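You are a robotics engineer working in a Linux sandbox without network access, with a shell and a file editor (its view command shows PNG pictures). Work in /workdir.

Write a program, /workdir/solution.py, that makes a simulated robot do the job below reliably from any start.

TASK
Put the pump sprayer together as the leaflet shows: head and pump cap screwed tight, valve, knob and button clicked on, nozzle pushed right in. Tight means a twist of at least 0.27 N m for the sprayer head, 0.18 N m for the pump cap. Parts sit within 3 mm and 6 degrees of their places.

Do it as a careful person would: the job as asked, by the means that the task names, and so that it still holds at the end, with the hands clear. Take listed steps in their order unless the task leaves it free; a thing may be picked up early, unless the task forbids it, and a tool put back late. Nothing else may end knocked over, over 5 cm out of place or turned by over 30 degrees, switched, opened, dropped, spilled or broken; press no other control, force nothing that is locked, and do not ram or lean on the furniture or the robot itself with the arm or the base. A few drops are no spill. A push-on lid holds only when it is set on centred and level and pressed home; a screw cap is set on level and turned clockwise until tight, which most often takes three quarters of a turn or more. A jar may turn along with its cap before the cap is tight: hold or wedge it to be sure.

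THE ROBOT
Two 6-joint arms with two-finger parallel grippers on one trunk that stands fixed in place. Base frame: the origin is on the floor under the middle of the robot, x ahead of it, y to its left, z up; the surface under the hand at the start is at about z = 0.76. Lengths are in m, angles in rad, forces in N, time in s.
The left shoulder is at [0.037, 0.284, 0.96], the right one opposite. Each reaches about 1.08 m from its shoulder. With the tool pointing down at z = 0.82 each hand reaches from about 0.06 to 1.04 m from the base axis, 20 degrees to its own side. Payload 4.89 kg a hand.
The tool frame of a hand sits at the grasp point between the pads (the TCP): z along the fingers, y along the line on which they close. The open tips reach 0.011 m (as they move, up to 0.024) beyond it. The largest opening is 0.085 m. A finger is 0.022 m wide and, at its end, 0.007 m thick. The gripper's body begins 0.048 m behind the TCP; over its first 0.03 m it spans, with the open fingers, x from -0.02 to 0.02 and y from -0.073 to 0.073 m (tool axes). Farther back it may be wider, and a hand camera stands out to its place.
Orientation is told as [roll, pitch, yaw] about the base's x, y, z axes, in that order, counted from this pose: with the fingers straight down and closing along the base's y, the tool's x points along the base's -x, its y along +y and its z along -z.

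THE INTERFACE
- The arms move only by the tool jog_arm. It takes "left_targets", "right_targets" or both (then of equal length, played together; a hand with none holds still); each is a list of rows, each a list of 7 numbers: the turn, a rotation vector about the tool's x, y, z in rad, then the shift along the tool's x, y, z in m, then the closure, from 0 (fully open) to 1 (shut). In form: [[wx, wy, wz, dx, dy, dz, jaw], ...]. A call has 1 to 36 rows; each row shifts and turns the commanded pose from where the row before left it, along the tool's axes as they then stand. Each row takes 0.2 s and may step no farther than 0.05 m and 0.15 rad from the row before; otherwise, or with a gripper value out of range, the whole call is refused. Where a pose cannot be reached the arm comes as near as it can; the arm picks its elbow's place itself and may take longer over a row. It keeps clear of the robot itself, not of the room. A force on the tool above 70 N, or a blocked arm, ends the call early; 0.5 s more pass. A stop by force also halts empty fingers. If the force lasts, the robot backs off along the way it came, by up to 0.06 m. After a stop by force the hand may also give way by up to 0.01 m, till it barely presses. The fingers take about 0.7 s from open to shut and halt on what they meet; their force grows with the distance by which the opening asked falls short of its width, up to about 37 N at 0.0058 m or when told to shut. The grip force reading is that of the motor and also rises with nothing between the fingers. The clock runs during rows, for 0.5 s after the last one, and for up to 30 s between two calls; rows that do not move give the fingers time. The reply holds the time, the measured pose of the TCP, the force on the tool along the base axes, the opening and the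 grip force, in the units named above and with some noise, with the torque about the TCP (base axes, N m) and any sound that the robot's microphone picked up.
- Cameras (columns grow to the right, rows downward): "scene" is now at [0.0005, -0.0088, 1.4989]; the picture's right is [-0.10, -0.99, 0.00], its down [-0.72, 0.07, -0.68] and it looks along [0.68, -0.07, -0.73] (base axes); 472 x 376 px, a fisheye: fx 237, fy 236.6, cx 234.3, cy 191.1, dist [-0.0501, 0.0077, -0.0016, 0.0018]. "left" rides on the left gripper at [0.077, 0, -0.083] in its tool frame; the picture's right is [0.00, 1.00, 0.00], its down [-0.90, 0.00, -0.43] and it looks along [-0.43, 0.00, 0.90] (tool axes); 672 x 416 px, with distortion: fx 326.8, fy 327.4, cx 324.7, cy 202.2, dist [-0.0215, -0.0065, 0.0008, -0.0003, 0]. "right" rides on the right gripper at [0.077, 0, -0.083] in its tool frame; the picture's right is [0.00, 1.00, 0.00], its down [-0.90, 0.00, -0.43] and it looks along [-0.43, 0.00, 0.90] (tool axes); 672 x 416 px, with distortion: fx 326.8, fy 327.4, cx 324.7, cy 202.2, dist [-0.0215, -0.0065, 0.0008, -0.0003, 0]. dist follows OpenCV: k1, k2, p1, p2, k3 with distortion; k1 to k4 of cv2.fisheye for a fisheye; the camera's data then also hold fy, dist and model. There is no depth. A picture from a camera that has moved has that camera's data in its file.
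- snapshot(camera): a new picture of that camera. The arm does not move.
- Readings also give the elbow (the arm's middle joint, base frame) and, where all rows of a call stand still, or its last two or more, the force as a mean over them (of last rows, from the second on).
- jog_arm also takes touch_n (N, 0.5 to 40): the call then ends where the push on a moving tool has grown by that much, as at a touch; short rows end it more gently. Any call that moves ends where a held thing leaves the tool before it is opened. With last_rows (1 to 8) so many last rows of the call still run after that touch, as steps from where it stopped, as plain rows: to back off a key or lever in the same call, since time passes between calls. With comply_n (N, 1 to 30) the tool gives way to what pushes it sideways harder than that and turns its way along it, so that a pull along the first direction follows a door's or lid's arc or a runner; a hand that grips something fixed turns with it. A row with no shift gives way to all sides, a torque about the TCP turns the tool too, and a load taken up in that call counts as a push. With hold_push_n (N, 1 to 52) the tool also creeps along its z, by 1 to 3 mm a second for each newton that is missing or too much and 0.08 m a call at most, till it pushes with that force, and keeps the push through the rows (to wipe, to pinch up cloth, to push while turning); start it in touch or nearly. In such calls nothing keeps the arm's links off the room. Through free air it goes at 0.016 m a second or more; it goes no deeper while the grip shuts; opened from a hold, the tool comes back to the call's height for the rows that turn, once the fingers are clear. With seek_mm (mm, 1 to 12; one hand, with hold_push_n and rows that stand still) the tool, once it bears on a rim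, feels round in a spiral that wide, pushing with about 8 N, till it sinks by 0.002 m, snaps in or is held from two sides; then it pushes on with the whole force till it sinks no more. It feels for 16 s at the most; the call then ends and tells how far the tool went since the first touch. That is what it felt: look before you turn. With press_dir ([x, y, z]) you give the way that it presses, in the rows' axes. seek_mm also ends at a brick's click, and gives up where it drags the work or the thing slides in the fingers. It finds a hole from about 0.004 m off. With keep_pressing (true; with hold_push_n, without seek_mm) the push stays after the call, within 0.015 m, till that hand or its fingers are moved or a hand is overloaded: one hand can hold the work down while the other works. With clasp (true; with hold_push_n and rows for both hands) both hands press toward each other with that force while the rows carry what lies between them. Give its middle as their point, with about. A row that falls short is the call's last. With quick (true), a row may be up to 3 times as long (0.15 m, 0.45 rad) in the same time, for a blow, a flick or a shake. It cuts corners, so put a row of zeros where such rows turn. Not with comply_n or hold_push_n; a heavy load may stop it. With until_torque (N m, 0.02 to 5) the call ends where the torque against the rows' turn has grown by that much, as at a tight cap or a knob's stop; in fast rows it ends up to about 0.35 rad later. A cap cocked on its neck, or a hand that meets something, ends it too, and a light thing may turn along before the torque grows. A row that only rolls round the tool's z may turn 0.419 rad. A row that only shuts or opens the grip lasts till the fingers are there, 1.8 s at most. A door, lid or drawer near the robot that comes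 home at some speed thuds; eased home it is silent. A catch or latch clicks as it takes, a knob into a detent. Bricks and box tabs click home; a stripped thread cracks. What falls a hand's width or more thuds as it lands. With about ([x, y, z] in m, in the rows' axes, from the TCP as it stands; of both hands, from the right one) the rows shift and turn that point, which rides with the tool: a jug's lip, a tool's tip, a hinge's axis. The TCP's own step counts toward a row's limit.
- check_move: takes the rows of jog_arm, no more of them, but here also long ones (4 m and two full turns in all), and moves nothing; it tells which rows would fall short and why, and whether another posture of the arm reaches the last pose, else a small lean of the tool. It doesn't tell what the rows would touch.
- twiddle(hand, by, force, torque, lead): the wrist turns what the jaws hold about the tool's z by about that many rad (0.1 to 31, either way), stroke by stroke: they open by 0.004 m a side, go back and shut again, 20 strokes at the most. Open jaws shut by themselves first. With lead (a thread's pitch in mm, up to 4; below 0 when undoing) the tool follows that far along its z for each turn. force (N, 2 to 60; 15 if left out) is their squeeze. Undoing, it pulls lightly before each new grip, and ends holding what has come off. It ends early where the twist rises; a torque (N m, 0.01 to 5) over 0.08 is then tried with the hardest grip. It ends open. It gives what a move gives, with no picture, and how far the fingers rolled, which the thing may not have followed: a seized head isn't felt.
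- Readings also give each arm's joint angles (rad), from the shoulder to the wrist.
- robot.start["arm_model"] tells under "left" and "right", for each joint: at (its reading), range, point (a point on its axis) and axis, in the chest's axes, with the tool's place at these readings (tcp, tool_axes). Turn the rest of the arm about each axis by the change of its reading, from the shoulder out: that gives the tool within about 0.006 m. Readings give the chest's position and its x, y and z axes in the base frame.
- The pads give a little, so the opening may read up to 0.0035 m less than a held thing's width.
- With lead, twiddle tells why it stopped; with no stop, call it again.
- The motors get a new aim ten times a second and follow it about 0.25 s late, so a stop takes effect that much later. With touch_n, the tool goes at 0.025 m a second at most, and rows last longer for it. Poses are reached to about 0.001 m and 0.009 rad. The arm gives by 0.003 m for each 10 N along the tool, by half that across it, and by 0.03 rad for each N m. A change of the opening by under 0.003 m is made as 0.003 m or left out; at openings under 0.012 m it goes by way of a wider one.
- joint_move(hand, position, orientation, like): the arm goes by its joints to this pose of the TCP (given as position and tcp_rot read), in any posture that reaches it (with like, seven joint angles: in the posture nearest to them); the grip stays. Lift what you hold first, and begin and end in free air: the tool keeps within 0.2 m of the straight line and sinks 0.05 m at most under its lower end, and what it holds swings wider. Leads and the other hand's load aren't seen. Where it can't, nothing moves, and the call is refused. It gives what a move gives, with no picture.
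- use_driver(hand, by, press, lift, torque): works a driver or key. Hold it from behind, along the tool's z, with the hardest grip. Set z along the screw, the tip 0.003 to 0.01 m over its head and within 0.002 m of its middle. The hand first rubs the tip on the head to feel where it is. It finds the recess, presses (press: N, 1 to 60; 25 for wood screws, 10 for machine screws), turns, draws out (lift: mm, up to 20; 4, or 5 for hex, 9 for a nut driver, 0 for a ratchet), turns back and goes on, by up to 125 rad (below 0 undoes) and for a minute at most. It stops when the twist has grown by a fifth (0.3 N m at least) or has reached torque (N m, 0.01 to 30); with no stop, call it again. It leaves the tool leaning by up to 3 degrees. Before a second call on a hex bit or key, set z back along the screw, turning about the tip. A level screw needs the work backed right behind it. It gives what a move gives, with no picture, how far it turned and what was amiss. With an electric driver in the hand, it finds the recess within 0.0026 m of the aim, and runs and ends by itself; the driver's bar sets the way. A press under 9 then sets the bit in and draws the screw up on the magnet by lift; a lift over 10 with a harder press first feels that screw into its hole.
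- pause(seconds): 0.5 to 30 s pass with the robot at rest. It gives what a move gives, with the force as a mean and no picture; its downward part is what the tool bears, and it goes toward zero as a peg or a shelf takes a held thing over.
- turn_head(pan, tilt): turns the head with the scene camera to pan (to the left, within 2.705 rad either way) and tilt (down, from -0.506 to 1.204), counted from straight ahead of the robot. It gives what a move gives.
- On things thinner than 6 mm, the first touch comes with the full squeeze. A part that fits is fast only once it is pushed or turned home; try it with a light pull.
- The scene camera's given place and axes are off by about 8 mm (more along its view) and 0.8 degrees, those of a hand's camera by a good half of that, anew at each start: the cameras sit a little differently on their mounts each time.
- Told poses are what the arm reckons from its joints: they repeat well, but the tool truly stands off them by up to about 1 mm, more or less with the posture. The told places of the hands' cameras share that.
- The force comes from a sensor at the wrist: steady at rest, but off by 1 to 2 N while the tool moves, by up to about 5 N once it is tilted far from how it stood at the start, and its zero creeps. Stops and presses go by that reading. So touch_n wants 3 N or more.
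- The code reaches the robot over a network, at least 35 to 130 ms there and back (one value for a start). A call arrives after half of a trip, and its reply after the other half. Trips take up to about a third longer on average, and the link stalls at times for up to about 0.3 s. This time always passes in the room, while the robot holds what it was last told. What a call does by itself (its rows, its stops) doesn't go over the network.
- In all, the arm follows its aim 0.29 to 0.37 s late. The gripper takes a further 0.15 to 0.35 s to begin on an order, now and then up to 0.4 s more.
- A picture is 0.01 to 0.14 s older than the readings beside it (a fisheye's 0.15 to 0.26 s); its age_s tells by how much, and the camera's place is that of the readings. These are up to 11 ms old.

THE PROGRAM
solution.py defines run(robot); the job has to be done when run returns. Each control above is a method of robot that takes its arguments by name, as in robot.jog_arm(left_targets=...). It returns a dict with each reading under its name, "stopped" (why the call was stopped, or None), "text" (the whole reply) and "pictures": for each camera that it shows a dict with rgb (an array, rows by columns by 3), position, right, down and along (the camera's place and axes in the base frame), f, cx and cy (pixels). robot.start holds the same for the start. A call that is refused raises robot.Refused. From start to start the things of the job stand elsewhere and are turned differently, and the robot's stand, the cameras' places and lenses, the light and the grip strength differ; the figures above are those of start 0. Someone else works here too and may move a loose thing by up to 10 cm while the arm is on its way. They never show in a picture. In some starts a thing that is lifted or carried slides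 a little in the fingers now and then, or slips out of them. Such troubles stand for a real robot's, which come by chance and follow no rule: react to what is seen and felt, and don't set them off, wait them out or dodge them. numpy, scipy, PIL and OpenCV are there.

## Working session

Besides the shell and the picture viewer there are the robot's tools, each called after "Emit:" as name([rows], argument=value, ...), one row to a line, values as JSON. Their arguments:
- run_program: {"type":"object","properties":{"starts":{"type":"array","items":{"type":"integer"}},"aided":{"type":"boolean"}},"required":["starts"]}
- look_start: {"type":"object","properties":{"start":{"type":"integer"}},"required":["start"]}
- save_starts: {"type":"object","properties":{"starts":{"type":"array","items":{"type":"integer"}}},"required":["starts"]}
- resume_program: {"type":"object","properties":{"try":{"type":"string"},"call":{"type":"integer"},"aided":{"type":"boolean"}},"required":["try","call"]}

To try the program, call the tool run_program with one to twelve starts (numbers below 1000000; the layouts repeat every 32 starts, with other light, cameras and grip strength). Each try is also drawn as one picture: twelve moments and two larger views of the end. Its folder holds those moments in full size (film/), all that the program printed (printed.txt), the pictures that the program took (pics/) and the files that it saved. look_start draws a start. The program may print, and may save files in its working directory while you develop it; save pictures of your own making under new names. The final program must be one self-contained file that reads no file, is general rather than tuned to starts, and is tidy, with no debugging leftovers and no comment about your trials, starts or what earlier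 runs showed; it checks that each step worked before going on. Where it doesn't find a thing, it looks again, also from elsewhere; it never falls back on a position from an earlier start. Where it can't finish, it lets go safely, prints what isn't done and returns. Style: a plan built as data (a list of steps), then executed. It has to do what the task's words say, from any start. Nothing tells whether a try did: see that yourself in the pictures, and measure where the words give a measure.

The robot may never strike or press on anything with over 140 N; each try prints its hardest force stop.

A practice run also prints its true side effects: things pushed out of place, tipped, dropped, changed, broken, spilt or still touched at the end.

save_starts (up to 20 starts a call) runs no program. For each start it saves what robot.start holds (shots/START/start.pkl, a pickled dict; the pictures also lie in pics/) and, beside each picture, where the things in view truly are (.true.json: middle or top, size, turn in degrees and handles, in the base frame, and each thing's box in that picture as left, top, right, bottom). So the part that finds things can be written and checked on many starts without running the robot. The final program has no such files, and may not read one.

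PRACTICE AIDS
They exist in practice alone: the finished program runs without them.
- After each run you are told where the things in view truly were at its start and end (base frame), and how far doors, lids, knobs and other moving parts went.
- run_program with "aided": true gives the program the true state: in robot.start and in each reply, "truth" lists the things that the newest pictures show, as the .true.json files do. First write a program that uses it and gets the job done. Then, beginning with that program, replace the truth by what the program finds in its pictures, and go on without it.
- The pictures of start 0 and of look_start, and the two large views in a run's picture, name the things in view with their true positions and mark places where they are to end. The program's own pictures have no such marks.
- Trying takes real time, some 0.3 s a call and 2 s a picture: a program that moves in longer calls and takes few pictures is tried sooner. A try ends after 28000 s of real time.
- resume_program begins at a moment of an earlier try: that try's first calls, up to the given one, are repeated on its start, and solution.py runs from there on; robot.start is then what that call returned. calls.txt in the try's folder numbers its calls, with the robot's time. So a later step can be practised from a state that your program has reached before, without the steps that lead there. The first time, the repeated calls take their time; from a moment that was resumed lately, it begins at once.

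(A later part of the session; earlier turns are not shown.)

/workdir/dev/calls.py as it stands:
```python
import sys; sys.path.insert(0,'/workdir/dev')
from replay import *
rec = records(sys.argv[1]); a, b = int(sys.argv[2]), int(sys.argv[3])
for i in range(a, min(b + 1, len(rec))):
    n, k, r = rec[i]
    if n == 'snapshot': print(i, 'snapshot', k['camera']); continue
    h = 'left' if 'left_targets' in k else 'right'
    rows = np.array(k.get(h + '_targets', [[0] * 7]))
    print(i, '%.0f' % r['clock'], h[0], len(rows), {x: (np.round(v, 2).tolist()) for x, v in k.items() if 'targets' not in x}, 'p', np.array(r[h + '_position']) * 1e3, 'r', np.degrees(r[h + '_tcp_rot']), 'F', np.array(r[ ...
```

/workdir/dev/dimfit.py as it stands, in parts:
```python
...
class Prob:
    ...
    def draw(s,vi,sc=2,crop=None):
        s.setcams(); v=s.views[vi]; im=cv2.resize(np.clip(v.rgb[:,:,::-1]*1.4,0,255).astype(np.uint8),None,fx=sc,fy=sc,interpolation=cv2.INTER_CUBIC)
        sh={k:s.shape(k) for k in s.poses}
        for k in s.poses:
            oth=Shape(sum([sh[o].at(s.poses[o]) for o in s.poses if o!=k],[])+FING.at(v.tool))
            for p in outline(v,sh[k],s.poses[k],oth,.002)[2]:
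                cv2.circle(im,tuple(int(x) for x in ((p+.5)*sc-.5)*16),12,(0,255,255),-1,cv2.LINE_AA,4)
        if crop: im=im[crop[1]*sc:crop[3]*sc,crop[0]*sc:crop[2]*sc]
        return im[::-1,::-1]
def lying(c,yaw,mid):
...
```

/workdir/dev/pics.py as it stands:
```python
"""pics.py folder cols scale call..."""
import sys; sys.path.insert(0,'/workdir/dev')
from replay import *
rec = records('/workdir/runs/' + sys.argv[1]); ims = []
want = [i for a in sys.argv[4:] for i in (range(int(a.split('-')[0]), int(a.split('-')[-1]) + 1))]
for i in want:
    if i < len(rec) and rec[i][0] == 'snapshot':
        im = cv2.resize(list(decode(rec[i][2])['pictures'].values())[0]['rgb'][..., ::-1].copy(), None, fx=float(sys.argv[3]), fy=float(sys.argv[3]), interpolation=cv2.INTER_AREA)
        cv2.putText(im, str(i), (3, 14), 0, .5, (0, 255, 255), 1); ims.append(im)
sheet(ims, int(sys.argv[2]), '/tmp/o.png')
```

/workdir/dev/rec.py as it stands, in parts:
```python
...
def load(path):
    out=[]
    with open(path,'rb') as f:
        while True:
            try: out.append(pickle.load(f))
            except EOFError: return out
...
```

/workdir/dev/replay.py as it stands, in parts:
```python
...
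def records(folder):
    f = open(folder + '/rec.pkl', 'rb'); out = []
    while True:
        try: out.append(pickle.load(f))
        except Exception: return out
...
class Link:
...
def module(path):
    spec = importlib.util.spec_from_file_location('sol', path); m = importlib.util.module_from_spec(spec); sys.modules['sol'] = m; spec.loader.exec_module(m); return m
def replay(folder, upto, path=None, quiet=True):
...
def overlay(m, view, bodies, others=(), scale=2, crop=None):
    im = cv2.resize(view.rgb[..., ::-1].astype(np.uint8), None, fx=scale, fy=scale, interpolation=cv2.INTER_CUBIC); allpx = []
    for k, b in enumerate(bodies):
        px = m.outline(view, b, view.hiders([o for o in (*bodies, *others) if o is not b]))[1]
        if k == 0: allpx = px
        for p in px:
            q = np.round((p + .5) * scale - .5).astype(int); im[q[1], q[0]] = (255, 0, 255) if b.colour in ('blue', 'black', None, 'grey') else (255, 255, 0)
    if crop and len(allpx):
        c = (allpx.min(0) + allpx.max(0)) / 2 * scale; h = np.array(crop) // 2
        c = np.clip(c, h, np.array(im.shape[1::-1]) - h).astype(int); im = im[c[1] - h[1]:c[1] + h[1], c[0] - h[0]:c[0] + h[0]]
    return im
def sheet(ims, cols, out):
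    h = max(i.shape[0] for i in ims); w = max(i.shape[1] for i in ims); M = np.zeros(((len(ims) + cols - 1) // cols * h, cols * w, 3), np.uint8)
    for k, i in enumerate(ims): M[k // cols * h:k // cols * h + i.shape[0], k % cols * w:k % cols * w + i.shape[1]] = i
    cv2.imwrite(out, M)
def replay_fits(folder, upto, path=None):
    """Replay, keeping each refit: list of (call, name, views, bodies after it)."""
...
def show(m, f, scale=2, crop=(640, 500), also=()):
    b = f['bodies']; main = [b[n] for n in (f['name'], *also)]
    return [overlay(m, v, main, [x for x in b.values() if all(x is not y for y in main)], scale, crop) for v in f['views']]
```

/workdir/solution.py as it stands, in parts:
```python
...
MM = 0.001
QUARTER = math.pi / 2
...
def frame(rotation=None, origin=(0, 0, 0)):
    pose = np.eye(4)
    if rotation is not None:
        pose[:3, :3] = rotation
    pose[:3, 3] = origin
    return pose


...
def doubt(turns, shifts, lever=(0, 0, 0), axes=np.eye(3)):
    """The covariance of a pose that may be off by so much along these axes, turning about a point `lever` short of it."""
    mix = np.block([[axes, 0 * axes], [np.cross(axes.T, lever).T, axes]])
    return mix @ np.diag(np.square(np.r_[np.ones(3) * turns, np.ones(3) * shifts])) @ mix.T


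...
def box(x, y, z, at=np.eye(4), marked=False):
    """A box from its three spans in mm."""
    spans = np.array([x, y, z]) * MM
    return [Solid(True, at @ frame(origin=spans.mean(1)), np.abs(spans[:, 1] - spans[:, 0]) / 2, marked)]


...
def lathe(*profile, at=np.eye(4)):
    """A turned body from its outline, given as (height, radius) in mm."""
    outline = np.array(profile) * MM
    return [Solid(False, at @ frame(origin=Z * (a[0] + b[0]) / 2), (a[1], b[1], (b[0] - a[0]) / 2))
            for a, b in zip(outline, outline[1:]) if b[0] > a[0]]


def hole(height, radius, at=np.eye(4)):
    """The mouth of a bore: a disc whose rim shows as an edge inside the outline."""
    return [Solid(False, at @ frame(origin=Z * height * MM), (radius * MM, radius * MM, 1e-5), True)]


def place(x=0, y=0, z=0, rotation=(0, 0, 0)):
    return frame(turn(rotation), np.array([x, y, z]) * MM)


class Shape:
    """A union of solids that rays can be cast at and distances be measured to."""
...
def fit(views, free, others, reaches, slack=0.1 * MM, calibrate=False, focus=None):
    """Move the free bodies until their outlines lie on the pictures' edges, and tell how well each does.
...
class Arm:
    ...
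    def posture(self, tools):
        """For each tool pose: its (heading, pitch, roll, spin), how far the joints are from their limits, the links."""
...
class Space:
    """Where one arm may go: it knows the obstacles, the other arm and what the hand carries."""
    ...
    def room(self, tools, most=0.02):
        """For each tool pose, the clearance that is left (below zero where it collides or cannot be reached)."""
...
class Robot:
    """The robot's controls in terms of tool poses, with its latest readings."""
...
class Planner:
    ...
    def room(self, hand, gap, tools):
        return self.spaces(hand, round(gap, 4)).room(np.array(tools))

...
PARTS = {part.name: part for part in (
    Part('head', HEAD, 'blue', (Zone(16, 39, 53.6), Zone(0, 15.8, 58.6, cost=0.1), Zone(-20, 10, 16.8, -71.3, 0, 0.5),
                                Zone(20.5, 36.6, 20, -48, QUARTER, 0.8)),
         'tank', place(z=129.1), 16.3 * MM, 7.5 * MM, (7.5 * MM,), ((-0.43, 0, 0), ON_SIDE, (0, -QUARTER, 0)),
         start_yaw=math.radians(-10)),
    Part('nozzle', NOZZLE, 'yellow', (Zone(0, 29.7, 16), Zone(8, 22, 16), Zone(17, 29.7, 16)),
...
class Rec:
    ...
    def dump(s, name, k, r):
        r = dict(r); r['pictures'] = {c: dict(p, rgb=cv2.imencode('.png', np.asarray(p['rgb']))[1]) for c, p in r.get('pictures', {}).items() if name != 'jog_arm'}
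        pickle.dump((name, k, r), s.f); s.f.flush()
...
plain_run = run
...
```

```bash
cd /workdir; cat > /tmp/t5.py <<'EOF'
import sys, json, glob, time; sys.path.insert(0,'/workdir/dev')
from replay import *
m = module('/workdir/runs/026_start32/solution.py')
plain = m.Space.route
def route(self, a, b, margin=.015):
    t=time.time(); r = plain(self, a, b, margin)
    if r is None:
        print('FAIL', a[:3,3]*1e3, b[:3,3]*1e3, self.room(np.array([a,b]))*1e3, time.time()-t)
        for mm in (.008,.004): print(mm, plain(self,a,b,mm) is not None)
    return r
m.Space.route = route
link = Link('/workdir/runs/026_start32', 358); m.note=lambda *w: None
try: m.plain_run(link)
except Stop: pass
r = m.Robot(link)
for s in range(32):
    T={}
    for f in glob.glob(f'/workdir/shots/{s}/pics/*.true.json'):
        j=json.load(open(f)); j = j if isinstance(j,list) else j.get('things', j)
        for t in j: T[t['name']]=t
    if 'sprayer tank' not in T: continue
    c=np.array(T['sprayer tank']['centre']); b=c-(.045,0,0)
    tools=np.array([m.frame(m.DOWN,(c[0],c[1],z)) for z in (.945,.99,1.02)])
    print(s, c[:2]*1e3, np.max([(r.arms[h].posture(tools)[1]*100).round() for h in m.HANDS],0), end='; ')
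for t in link.rec[1][2]['truth'] + link.rec[20][2].get('truth',[]):
    if t['name'] in ('tray','microfibre cloth','spray bottle'): print(t)
EOF
python /tmp/t5.py; grep -l '"tray"' shots/*/pics/*.true.json | head -1 | xargs python -c "
import json,sys
j=json.load(open(sys.argv[1])); print(sys.argv[1])
for t in (j if isinstance(j,list) else j['things']): print({k:v for k,v in t.items() if k!='box'}) if t['name'] in ('tray','microfibre cloth','spray bottle','sprayer board') else 0"
```

```text
FAIL [ 379.9 -420.1 1119.8] [536.1  80.2 843.9] [ 20.  -61.1] 2.186870574951172
0.008 False
0.004 False
FAIL [ 677.8 -101.1 1002.1] [ 380.  420. 1120.] [ 8.9 20. ] 11.237806797027588
0.008 True
0.004 True
click the button on: no free way for the left arm
0 [680. -50.] [100.  93.  88.]; 1 [680. 100.] [109. 102.  97.]; 2 [ 730. -100.] [92. 85. 79.]; 3 [630. -50.] [116. 109. 104.]; 4 [730.   0.] [70. 62. 56.]; 5 [780. 100.] [72. 64. 57.]; 6 [680.   0.] [89. 82. 76.]; 7 [680.   0.] [89. 82. 76.]; 8 [ 680. -100.] [109. 102.  97.]; 9 [780.   0.] [47. 37. 28.]; 10 [830. -50.] [32. 20.  8.]; 11 [630. -50.] [116. 109. 104.]; 12 [730.   0.] [70. 62. 56.]; 13 [730.  50.] [82. 75. 69.]; 14 [780.  50.] [61. 52. 45.]; 15 [630. -50.] [116. 109. 104.]; 16 [630. -50.] [116. 109. 104.]; 17 [830.  50.] [32. 20.  8.]; 18 [680. -50.] [100.  93.  88.]; 19 [680. -50.] [100.  93.  88.]; 20 [680. -50.] [100.  93.  88.]; 22 [680.   0.] [89. 82. 76.]; 23 [780.  50.] [61. 52. 45.]; 24 [780. -50.] [61. 52. 45.]; 25 [680. -50.] [100.  93.  88.]; 26 [780.  50.] [61. 52. 45.]; 27 [780.  50.] [61. 52. 45.]; 28 [780.   0.] [47. 37. 28.]; 29 [ 680. -100.] [109. 102.  97.]; 30 [730.   0.] [70. 62. 56.]; 31 [680. -50.] [100.  93.  88.]; Traceback (most recent call last):
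  File "<string>", line 3, in <module>
    j=json.load(open(sys.argv[1])); print(sys.argv[1])
                     ~~~~~~~~^^^
IndexError: list index out of range
```

```bash
cd /workdir; cat > /tmp/t6.py <<'EOF'
import sys; sys.path.insert(0,'/workdir/dev')
from replay import *
T={}
for n,k,r in records('/workdir/runs/026_start36'):
    for t in r.get('truth',[]): T[t['name']]=t
for n,t in T.items():
    if 'pump' not in n: print({k:v for k,v in t.items() if k not in('box','boxes')})
m, job, fits = replay_fits('/workdir/runs/026_start36', 342)
import pickle
EOF
python /tmp/t6.py | cut -c1-400; python dev/pics.py 026_start36 2 1.4 323 325 329 337 339 341
```

```text
{'name': 'piston rod', 'centre': [0.966, 0.252, 0.767], 'size': [0.019, 0.019, 0.135], 'yaw': -156.0, 'tilt': 93, 'foot_top_z': [0.752, 0.782]}
{'name': 'spray nozzle', 'centre': [0.634, 0.283, 0.786], 'size': [0.016, 0.016, 0.065], 'yaw': -180.0, 'tilt': 90, 'foot_top_z': [0.776, 0.795]}
{'name': 'relief valve', 'centre': [0.69, 0.001, 0.888], 'size': [0.016, 0.016, 0.021], 'yaw': -23.0, 'tilt': 0, 'foot_top_z': [0.878, 0.899]}
{'name': 'sprayer head', 'centre': [0.73, -0.012, 0.902], 'size': [0.136, 0.059, 0.094], 'yaw': -92.0, 'tilt': 0, 'foot_top_z': [0.855, 0.949]}
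{'name': 'thumb button', 'centre': [0.601, 0.174, 0.775], 'size': [0.019, 0.019, 0.015], 'yaw': -139.0, 'tilt': 0, 'foot_top_z': [0.768, 0.783]}
{'name': 'sprayer tank', 'centre': [0.73, 0.0, 0.84], 'size': [0.104, 0.104, 0.145], 'yaw': -91.0, 'tilt': 0, 'foot_top_z': [0.768, 0.913]}
{'name': 'sprayer board', 'centre': [0.685, 0.0, 0.816], 'size': [0.76, 0.25, 0.113], 'yaw': -90.0, 'tilt': 0, 'foot_top_z': [0.76, 0.873]}
{'name': 'microfibre cloth', 'centre': [0.978, 0.049, 0.775], 'corners': [[1.033, -0.012, 0.768], [1.035, 0.11, 0.777], [0.922, 0.112, 0.768], [0.92, -0.015, 0.785]], 'top_z': 0.791, 'own_corners': [[0.922, 0.112, 0.768], [0.919, 0.103, 0.774], [0.911, 0.101, 0.78], [0.927, 0.113, 0.785]], 'lies_open': 0.28}
{'name': 'spray head', 'centre': [1.127, 0.076, 0.89], 'size': [0.081, 0.036, 0.232], 'yaw': -178.0, 'tilt': 0, 'foot_top_z': [0.774, 1.006]}
{'name': 'tray', 'centre': [1.014, 0.015, 0.772], 'size': [0.274, 0.367, 0.025], 'yaw': -90.0, 'tilt': 0, 'foot_top_z': [0.76, 0.785]}
{'name': 'sprayer leaflet', 'centre': [0.962, -0.366, 0.893], 'size': [0.42, 0.193, 0.265], 'yaw': -94.0, 'tilt': 0, 'foot_top_z': [0.76, 1.025]}
{'name': 'spray bottle', 'centre': [1.129, 0.077, 0.853], 'size': [0.09, 0.088, 0.176], 'yaw': -178.0, 'tilt': 0, 'foot_top_z': [0.765, 0.941]}
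{'name': 'trigger', 'centre': [1.169, 0.078, 0.956], 'handles': [[1.176, 0.078, 0.948]], 'moves': 'turns', 'axis': [-0.03, 1.0, 0.0], 'pivot': [1.161, 0.078, 0.982], 'now': -0.0, 'shut_open': [0.0, 22.0]}
{'name': 'tall wardrobe door', 'centre': [0.752, 0.856, 1.021], 'handles': [[0.713, 0.66, 0.925]], 'moves': 'turns', 'axis': [0.0, 0.0, -1.0], 'pivot': [0.741, 1.095, 0.0], 'now': 0.0, 'shut_open': [0.0, 100.0]}
click the valve on: the valve cannot be put on as it is held
put the barrel in: the barrel did not come up with the hand
put the rod in: the left arm did not arrive: stopped in row 13 (left hand): the held thing left the tool; the commanded pose is now the measured one
put the rod in: the rod is nowhere to be seen
```

View /tmp/o.png

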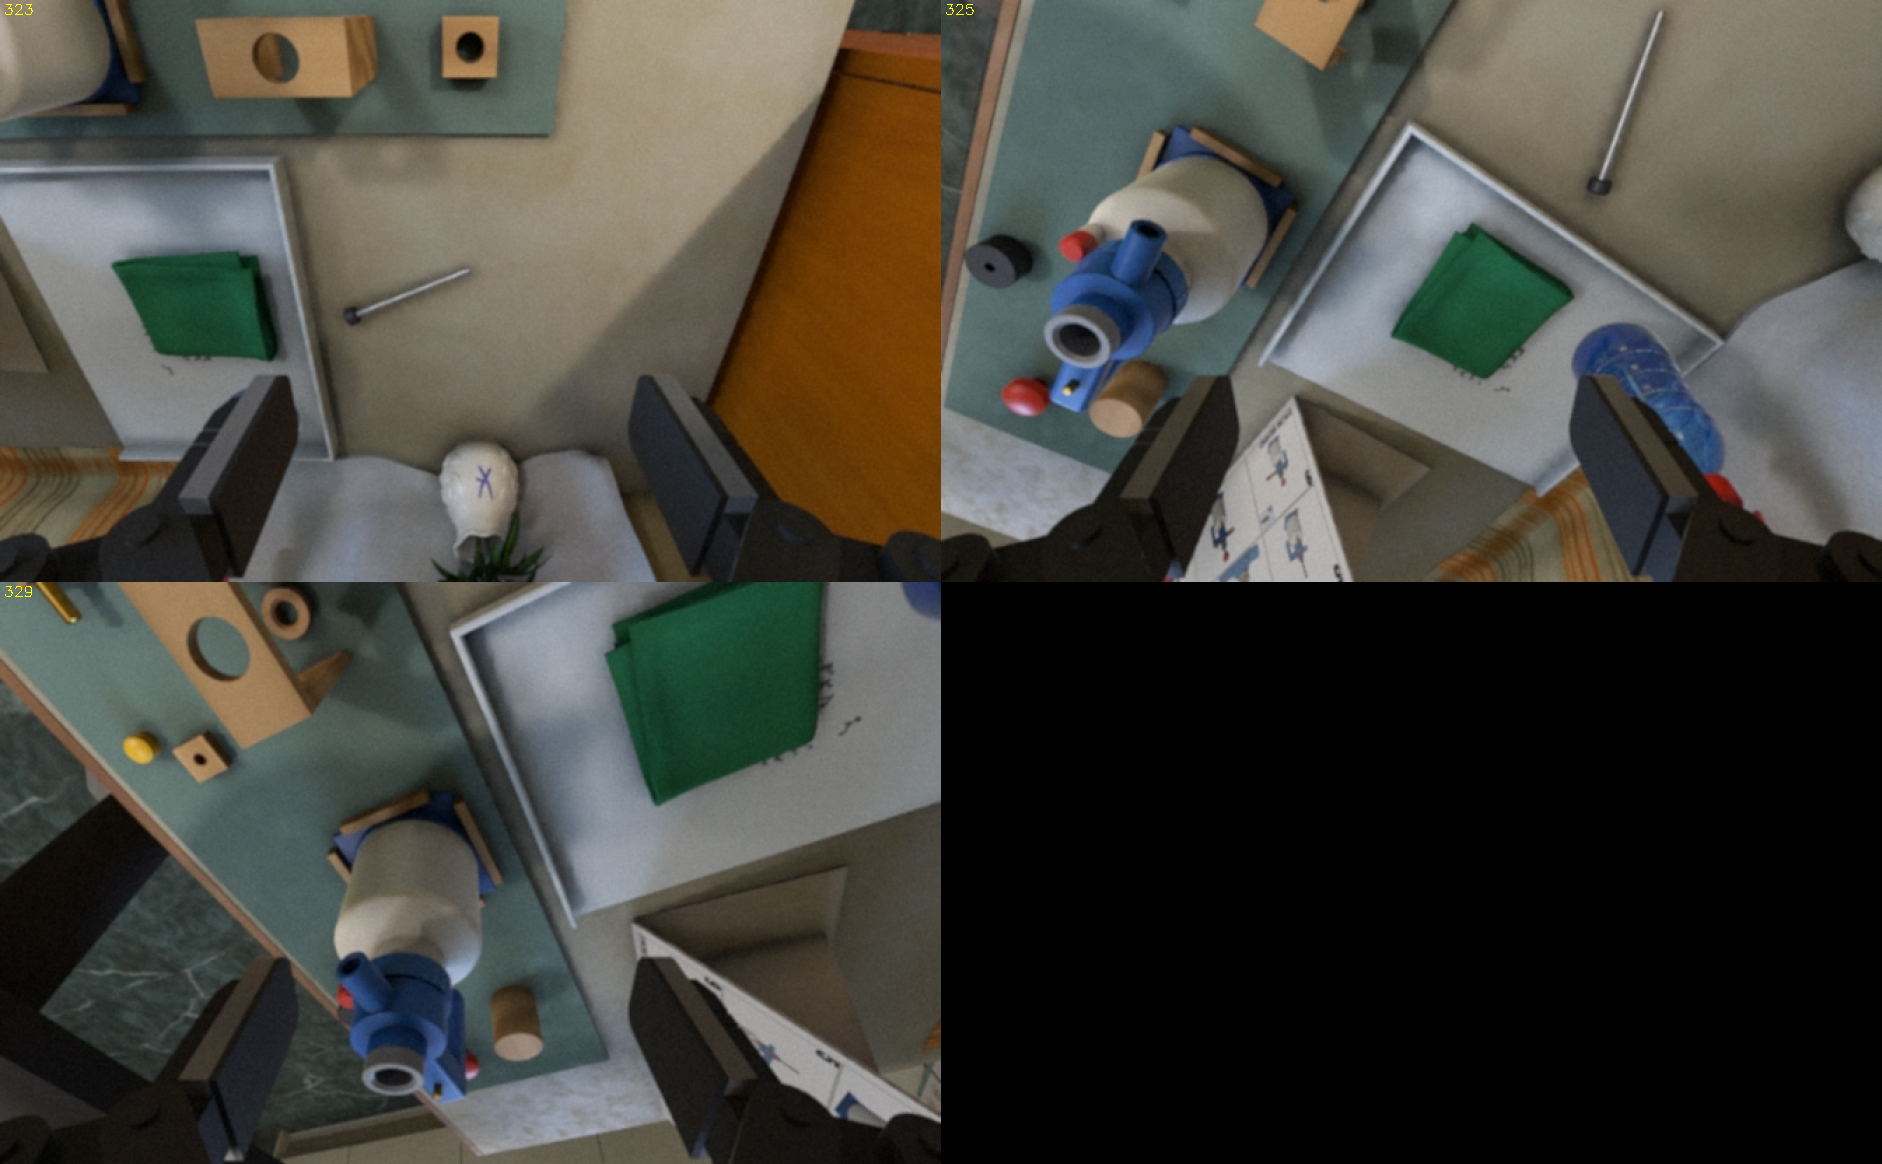

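```bash
cd /workdir; cat > /tmp/t7.py <<'EOF'
import sys, pickle; sys.path.insert(0,'/workdir/dev')
from replay import *
s=sys.argv[1]
m, job, fits = replay_fits('/workdir/runs/026_start'+s, 9999)
for f in fits:
    for v in f['views']: v.maps={}
m2=None
pickle.dump([f for f in fits if len(f['views'])<6], open(f'/tmp/fits{s}.pkl','wb'))
EOF
(python /tmp/t7.py 32 >/dev/null & python /tmp/t7.py 39 > /dev/null; wait); ls -la /tmp/fits*; cat > /tmp/t8.py <<'EOF'
import sys, pickle; sys.path.insert(0,'/workdir/dev')
from replay import *
m = module('/workdir/runs/026_start32/solution.py'); ims=[]
for s,calls in (('32',(342,350,331,319)),('39',(203,))):
    fits=pickle.load(open(f'/tmp/fits{s}.pkl','rb'))
    for c in calls:
        f=[f for f in fits if f['call']==c][-1]; print(c,f['name'],f['share'])
        ims+=show(m,f,4 if f['name']!='barrel' else 1.2,(480,400),also={350:('head',),331:('rod',),319:('rod',)}.get(c,()))
sheet(ims,4,'/tmp/o.png')
EOF
python /tmp/t8.py; grep -h "refit button 1 " runs/026_start3[249]/log.txt | cut -c1-70 | head -20
```

```text
-rw-r--r-- 1 agent agent 303548687 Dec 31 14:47 /tmp/fits32.pkl
-rw-r--r-- 1 agent agent 296829407 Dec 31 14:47 /tmp/fits39.pkl
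342 button 0.8013802946664678
350 button 0.7438273710409387
331 knob 0.9081542790586795
319 knob 0.68867326245161
203 barrel 0.44565336128851263
 338  790   refit button 1 0.87/89
 342  798   refit button 1 0.74/48 0.80/49
 344  806   refit button 1 0.62/38 0.63/38
 344  806   refit button 1 0.62/37 0.63/38 0.63/38 0.63/38 0.23/54 0.6
 394  912   refit button 1 0.89/86
 398  920   refit button 1 0.58/63 0.63/65
 398  920   refit button 1 0.63/64 0.61/63 0.53/83 0.23/78 0.25/74 0.6
 439 1018   refit button 1 0.84/97
 443 1026   refit button 1 0.67/75 0.74/74
 445 1027   refit button 1 0.73/74 0.73/74
 477 1102   refit button 1 0.76/99
 481 1110   refit button 1 0.57/61 0.74/61
 514 1182   refit button 1 0.78/99
 518 1190   refit button 1 0.59/59 0.73/58
 551 1262   refit button 1 0.79/99
 555 1270   refit button 1 0.72/59 0.79/59
 557 1274   refit button 1 0.72/59 0.73/61
 367  850   refit button 1 0.90/88
 371  858   refit button 1 0.76/46 0.79/46
 373  861   refit button 1 0.85/46 0.86/46
```

View /tmp/o.png

```text
read_image /tmp/o.png failed: ret.returncode=1, ret.stderr=b'convert: the picture is 10752x4992 pixels; each side may be at most 4096\n'
```

```bash
cd /workdir; python - <<'EOF'
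import re
s=open('dev/replay.py').read()
s=s.replace("    if crop and len(allpx):\n        c = (allpx.min(0) + allpx.max(0)) / 2 * scale;","    if crop:\n        c = ((allpx.min(0) + allpx.max(0)) / 2 if len(allpx) else np.zeros(2)) * scale;")
open('dev/replay.py','w').write(s)
EOF
python /tmp/t8.py
```

```text
342 button 0.8013802946664678
350 button 0.7438273710409387
331 knob 0.9081542790586795
319 knob 0.68867326245161
203 barrel 0.44565336128851263
```

View /tmp/o.png

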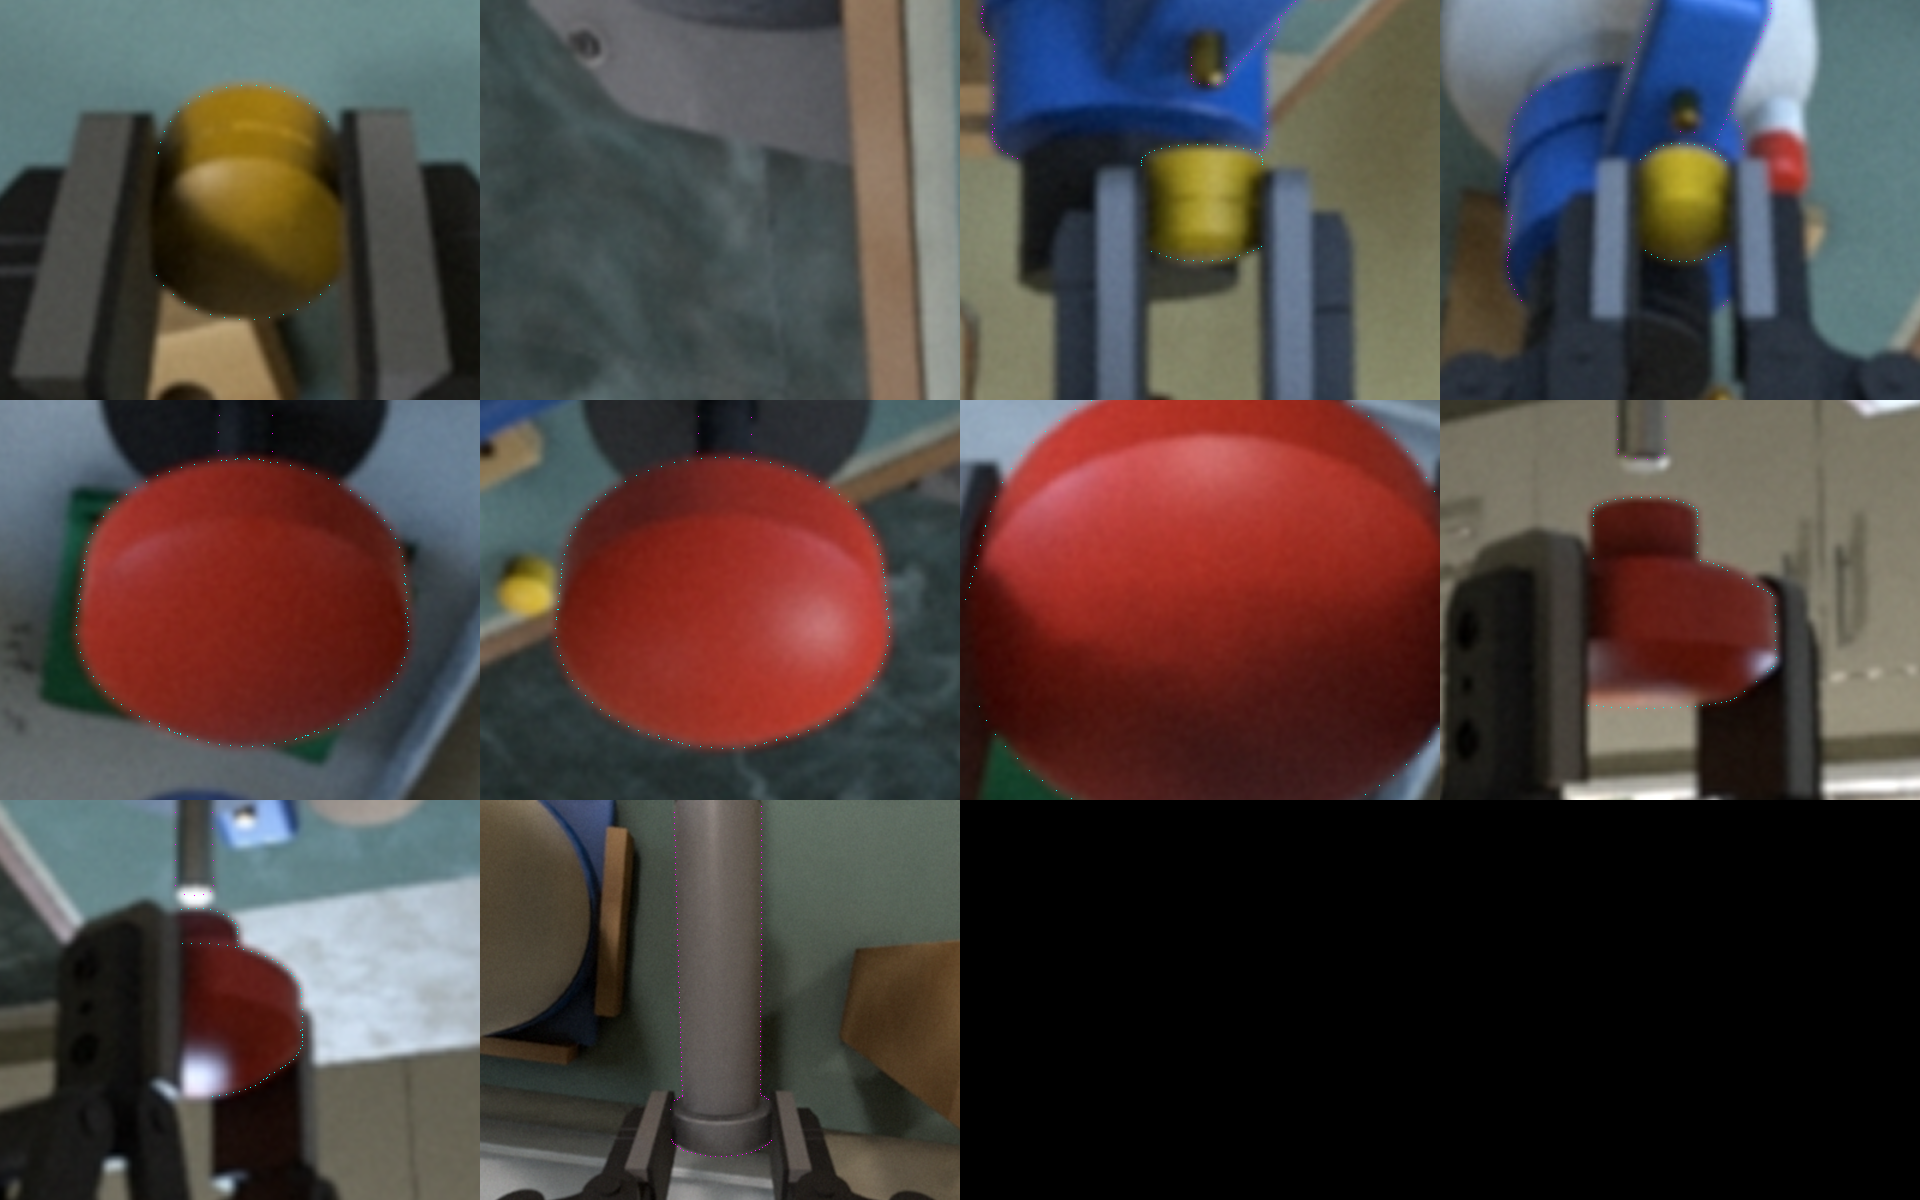

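```bash
cd /workdir; cat > dev/refine.py <<'EOF'
"""Coordinate search on a part's dimensions over recorded fits."""
import os; os.environ['OMP_NUM_THREADS']=os.environ['OPENBLAS_NUM_THREADS']='1'
import sys, pickle, copy; sys.path.insert(0,'/workdir/dev')
from replay import *
cv2.setNumThreads(1)
m = module('/workdir/runs/026_start32/solution.py'); globals().update({k:v for k,v in vars(m).items() if not k.startswith('_') and k not in ('np','cv2')})
def bar(x,y,z,c):
    return [s for k in range(3) for s in box(*[(a,b) if i==k else (a+c,b-c) for i,(a,b) in enumerate((x,y,z))])]
def head(d):
    SP=place(z=d['zs'],rotation=(-QUARTER,0,0))
    return (lathe((0,d['rc']),(d['hc'],d['rc']),(d['hc'],d['rb']),(d['hb'],d['rb']),(d['hb'],d['rn']),(d['hn'],d['rn']))+hole(d['hn'],d['ri'])
     +lathe((20,d['rs']),(d['ls'],d['rs']),at=SP)+hole(d['ls'],d['si'],SP)
     +bar((-d['w'],d['w']),(-d['y1'],-20),(d['z0'],d['z1']),d['c'])+bar((-d['w2'],d['w2']),(-d['y2'],-d['y0']),(d['zl'],30),d['c2'])
     +lathe((d['z1'],d['rp']),(d['hp'],d['rp']),at=place(y=-d['yp'])))
def button(d): return lathe((0,d['r']),(d['h0'],d['r']),(d['h0'],d['r1']),(d['h1'],d['r1']),(d['h'],d['r2']))+hole(0,3.2)
M={'head':(head,dict(rc=29.3,hc=15.8,rb=26.8,hb=39.2,rn=16.5,hn=50.5,ri=12.3,rs=8.7,ls=55.7,zs=28.9,si=5,w=10,y1=80,z0=20.3,z1=37,c=1.2,w2=9,y2=80,y0=62,zl=-42,c2=1.2,rp=2.8,hp=45,yp=55.1)),
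   'button':(button,dict(r=9.5,h0=8,r1=9.1,h1=13,h=14.8,r2=6))}
name=sys.argv[1]; make,d=M[name]; cases=[]
for s in ('32','39'):
    last={}
    for f in pickle.load(open(f'/tmp/fits{s}.pkl','rb')):
        if f['name']==name and len(f['views'])>=(2 if name=='head' else 1) and f['share']>.5: last[f['call']]=f
    cases+=list(last.values())
print(len(cases),'cases',flush=True)
def score(shape,keep=False):
    t=0
    for f in cases:
        b=copy.copy(f['bodies'][name]); b.shape=shape
        t+=fit(f['views'],[(b,doubt(.02,MM))],[o for n,o in f['bodies'].items() if n!=name],(2,2),.3*MM)[0].share
        if keep: f['bodies'][name].pose=b.pose
    return t/len(cases)
print('old',score(PARTS[name].shape)); score(Shape(make(d)),True); best=score(Shape(make(d))); print('new',best,flush=True)
for step in (.4,.25,.15):
    for k in d:
        for sgn in (1,-1):
            moved=False
            for _ in range(3):
                t=dict(d); t[k]=round(t[k]+sgn*step,2); s=score(Shape(make(t)))
                if s<best+.0007: break
                best,d,moved=s,t,True
            if moved: break
    score(Shape(make(d)),True); best=score(Shape(make(d))); print(step,'%.3f'%best,d,flush=True)
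EOF
nohup python dev/refine.py head > /tmp/head.txt 2>&1 &
nohup python dev/refine.py button > /tmp/button.txt 2>&1 &
sleep 45; cat /tmp/head.txt /tmp/button.txt
```

```text
10 cases
old 0.6856043188831568
new 0.7086606893137404
0.4 0.728 {'rc': 29.3, 'hc': 15.8, 'rb': 26.8, 'hb': 39.2, 'rn': 16.9, 'hn': 50.5, 'ri': 12.3, 'rs': 8.7, 'ls': 55.7, 'zs': 28.9, 'si': 5, 'w': 10.4, 'y1': 78.8, 'z0': 20.3, 'z1': 37, 'c': 1.2, 'w2': 9, 'y2': 80, 'y0': 62.4, 'zl': -41.6, 'c2': 1.2, 'rp': 2.8, 'hp': 45, 'yp': 55.1}
13 cases
old 0.8271734895334715
new 0.8055079915273009
0.4 0.847 {'r': 9.5, 'h0': 8.4, 'r1': 9.5, 'h1': 12.6, 'h': 15.2, 'r2': 6.4}
0.25 0.851 {'r': 9.5, 'h0': 8.65, 'r1': 9.5, 'h1': 12.6, 'h': 14.95, 'r2': 6.4}
0.15 0.851 {'r': 9.5, 'h0': 8.65, 'r1': 9.5, 'h1': 12.6, 'h': 14.95, 'r2': 6.4}
```

```bash
cd /workdir; cat /tmp/head.txt | tail -2; grep -h -e "push [0-9]" -e "inspect knob" -e "inspect button" -e "inspect valve" runs/026_start3[49]/log.txt | cut -c1-90
```

```text
0.4 0.728 {'rc': 29.3, 'hc': 15.8, 'rb': 26.8, 'hb': 39.2, 'rn': 16.9, 'hn': 50.5, 'ri': 12.3, 'rs': 8.7, 'ls': 55.7, 'zs': 28.9, 'si': 5, 'w': 10.4, 'y1': 78.8, 'z0': 20.3, 'z1': 37, 'c': 1.2, 'w2': 9, 'y2': 80, 'y0': 62.4, 'zl': -41.6, 'c2': 1.2, 'rp': 2.8, 'hp': 45, 'yp': 55.1}
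0.25 0.737 {'rc': 29.3, 'hc': 15.8, 'rb': 26.8, 'hb': 39.2, 'rn': 16.9, 'hn': 50.5, 'ri': 12.3, 'rs': 8.7, 'ls': 55.7, 'zs': 28.65, 'si': 5, 'w': 10.4, 'y1': 78.8, 'z0': 20.3, 'z1': 37, 'c': 1.2, 'w2': 9.25, 'y2': 79.75, 'y0': 62.4, 'zl': -41.35, 'c2': 1.2, 'rp': 2.8, 'hp': 45, 'yp': 55.1}
  89  224  push 12 [-11.1   0.2   3.9] [-0.3  0.1 -2.6] []
  90  225  push 17 [-11.4   0.2  -3.8] [ 0.2 -0.3 17.8] []
  91  227  push 22 [-11.    0.3  -4. ] [-0.3 -0.4 21.6] []
  92  229  push 27 [-11.2   0.3  -4.2] [ 0.  -0.2 26.7] []
  99  243  inspect valve [3.2 0.8 1.8]
 103  256  push 21 [-0.3  0.3 -2.5] [-6.  -2.3 21.3] ['snap']
 108  265  inspect valve [1.1 0.5 0.4]
 366  840  push 12 [ 0.3  0.  -0.5] [ 1.5  0.4 10.2] []
 367  842  push 17 [ 0.3  0.6 -1. ] [ 1.7  0.  16. ] []
 368  844  push 22 [ 0.8  0.3 -1.2] [ 0.5 -0.1 23.2] []
 369  846  push 27 [ 0.5  0.4 -1.3] [ 0.7 -0.4 25. ] []
 376  862  inspect knob [2.5 0.5 1. ]
 379  871  push 21 [ 0.1  0.1 -0.7] [ 0.5 -0.5 21.7] []
 380  873  push 31 [ 0.3 -0.2 -1.1] [ 0.4 -0.2 30.2] []
 381  874  push 42 [ 0.   0.5 -2.1] [-1.2 -1.  42.4] ['snap']
 386  883  inspect knob [1.3 0.5 0.8]
 566 1288  push 12 [-0.3 -0.2 -0.5] [-0.2 -0.3 11.5] []
 567 1290  push 17 [-0.6 -0.4 -0.5] [ 0.  -0.6 16.5] []
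 568 1292  push 22 [-0.6 -0.3 -0.6] [ 0.4 -2.8 22.2] []
 569 1293  push 27 [-0.7 -0.4 -0.7] [ 0.9 -3.  26.9] []
 576 1311  inspect button [1.1 1.1 0.5]
 579 1318  push 21 [ 0.1 -0.4 -1.6] [-2.3 -1.1 20.5] ['snap']
 584 1326  inspect button [0.2 0.3 0.1]
  78  205  push 12 [-0.3  0.1 -0.9] [-1.6 -2.1 11.4] []
  79  207  push 17 [-0.6  0.4 -2.3] [-1.8 -2.  16.5] []
  80  209  push 22 [-0.4  0.3 -3.6] [-1.4 -2.3 21.6] []
  81  211  push 27 [-0.6  0.4 -7.2] [-1.6 -2.3 26.6] ['snap']
  88  225  inspect valve [0.9 0.5 0.2]
 352  814  push 12 [ 0.2  0.2 -0.4] [ 0.2  0.7 11.6] []
 353  816  push 17 [-0.1  0.4 -1.5] [ 0.   0.4 17.6] ['snap']
 360  831  inspect knob [0.4 0.3 0.2]
 382  874  push 12 [ 0.3 -0.5 -0.4] [ 0.2 -0.3 11.4] []
 383  876  push 17 [ 0.5 -0.8 -0.9] [-0.6  0.2 16.7] []
 384  878  push 22 [ 0.1 -1.1 -1.7] [-1.9  1.  23. ] ['snap']
 391  892  inspect button [0.  0.2 0.7]
```

```bash
cd /workdir; python dev/calls.py runs/026_start34 86 94 | cut -c1-250; python - <<'EOF'
import sys; sys.path.insert(0,'/workdir/dev')
from replay import *
rec=records('/workdir/runs/026_start34')
print(rec[88][2]['stopped']); print(rec[89][2]['text']); print(np.array(rec[89][1]['right_targets'])*1e3, np.array(rec[88][1]['right_targets'])*1e3)
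EOF
```

```text
86 snapshot left
87 220 r 4 {'touch_n': 5} p [ 670.5 -100.1  904.4] r [ 46.7 -89.7 -46.9] F [-0.9  0.4 -1.1] T [0.02, -0.36, -0.06] gap 15.9  
88 221 r 3 {'touch_n': 5} p [ 669.8 -100.1  901.1] r [ 84.6 -89.7 -84.7] F [ 0.   0.4 -1.8] T [0.03, -0.32, -0.06] gap 15.9 stopped in row 3 (right hand): the force on the tool changed by as much as was asked; the  
89 224 r 6 {'hold_push_n': 12.0, 'press_dir': [1.0, -0.01, -0.0]} p [658.7 -99.9 905. ] r [ 149.6  -89.1 -149.8] F [-0.3  0.1 -2.6] T [0.03, -0.37, -0.03] gap 15.9 stopped in row 5 (right hand): the arm was blocked (forearm on something outside); the
90 225 r 6 {'hold_push_n': 17.0, 'press_dir': [1.0, -0.01, -0.02]} p [658.4 -99.9 897.3] r [ 164.4  -87.8 -164.6] F [ 0.2 -0.3 17.8] T [-0.02, -0.82, 0.01] gap 15.9  
91 227 r 6 {'hold_push_n': 22.0, 'press_dir': [1.0, -0.01, -0.04]} p [658.8 -99.8 897.1] r [ 166.1  -87.6 -166.2] F [-0.3 -0.4 21.6] T [-0.04, -0.79, 0.03] gap 15.9  
92 229 r 6 {'hold_push_n': 27.0, 'press_dir': [1.0, -0.01, -0.04]} p [658.6 -99.8 896.9] r [ 167.   -87.3 -167.2] F [ 0.  -0.2 26.7] T [-0.06, -0.89, -0.02] gap 15.9  
93 231 r 3 {} p [658.3 -99.7 895.9] r [ 170.2  -87.3 -170.4] F [-1.  -0.1 -1. ] T [0.04, -0.36, 0.01] gap 34.5  
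94 233 r 6 {} p [603.  -99.5 885.2] r [ 152.9  -88.9 -153.1] F [-0.6  0.7 -1. ] T [0.06, -0.36, -0.11] gap 34.5  
stopped in row 3 (right hand): the force on the tool changed by as much as was asked; the commanded pose now lies on the row's line, as far along as the tool got
clock: 223.5
left_position: [0.6983, -0.0906, 0.9806]
left_tcp_rot: [0.0, -0.506, -2.353]
left_ft_force: [-0.3, 1.1, 0.6]
left_mean force: [-0.04, 0.61, 0.83]
left_ft_torque: [-0.09, -0.02, 0.08]
left_finger_gap: 0.0853
left_finger_force: 0.1
left_joint angles: [0.375, 0.918, 0.0, 0.663, 1.365, 1.11, -2.03]
left_elbow: [0.372, 0.29, 1.2181]
right_position: [0.6587, -0.0999, 0.905]
right_tcp_rot: [2.611, -1.555, -2.615]
right_ft_force: [-0.3, 0.1, -2.6]
right_mean force: [-0.19, -0.17, 1.86]
right_ft_torque: [0.03, -0.37, -0.03]
right_finger_gap: 0.0159
right_finger_force: 40.7
right_joint angles: [0.45, 1.025, 0.0, 1.862, 4.472, 2.025, 0.002]
right_elbow: [0.384, -0.2561, 1.181]
right joints allow a turn about the tool's z of: [2.967, -2.967]
the right forearm leant on something, up to 80 N
chest position: [-0.0, 0.0001, 0.9599]
chest axes: [[1.0, 0.0, 0.0], [0.0, 1.0, 0.0], [0.0, 0.0, 1.0]]
head pan, tilt: [-0.028, 0.969]
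hardest press of base, trunk or arm so far: 79 N
stops so far: 1
stopped in row 5 (right hand): the arm was blocked (forearm on something outside); the commanded pose is now the measured one
[[   0.    0.    0.    0.    0.    0. 1000.]
 [   0.    0.    0.    0.    0.    0. 1000.]
 [   0.    0.    0.    0.    0.    0. 1000.]
 [   0.    0.    0.    0.    0.    0. 1000.]
 [   0.    0.    0.    0.    0.    0. 1000.]
 [   0.    0.    0.    0.    0.    0. 1000.]] [[   0.7   -0.1    0.1    3.8   -0.    -0.1 1000. ]
 [   0.7   -0.1    0.1    3.8   -0.    -0.1 1000. ]
 [  -0.    -0.     0.     0.     0.     0.  1000. ]]
```

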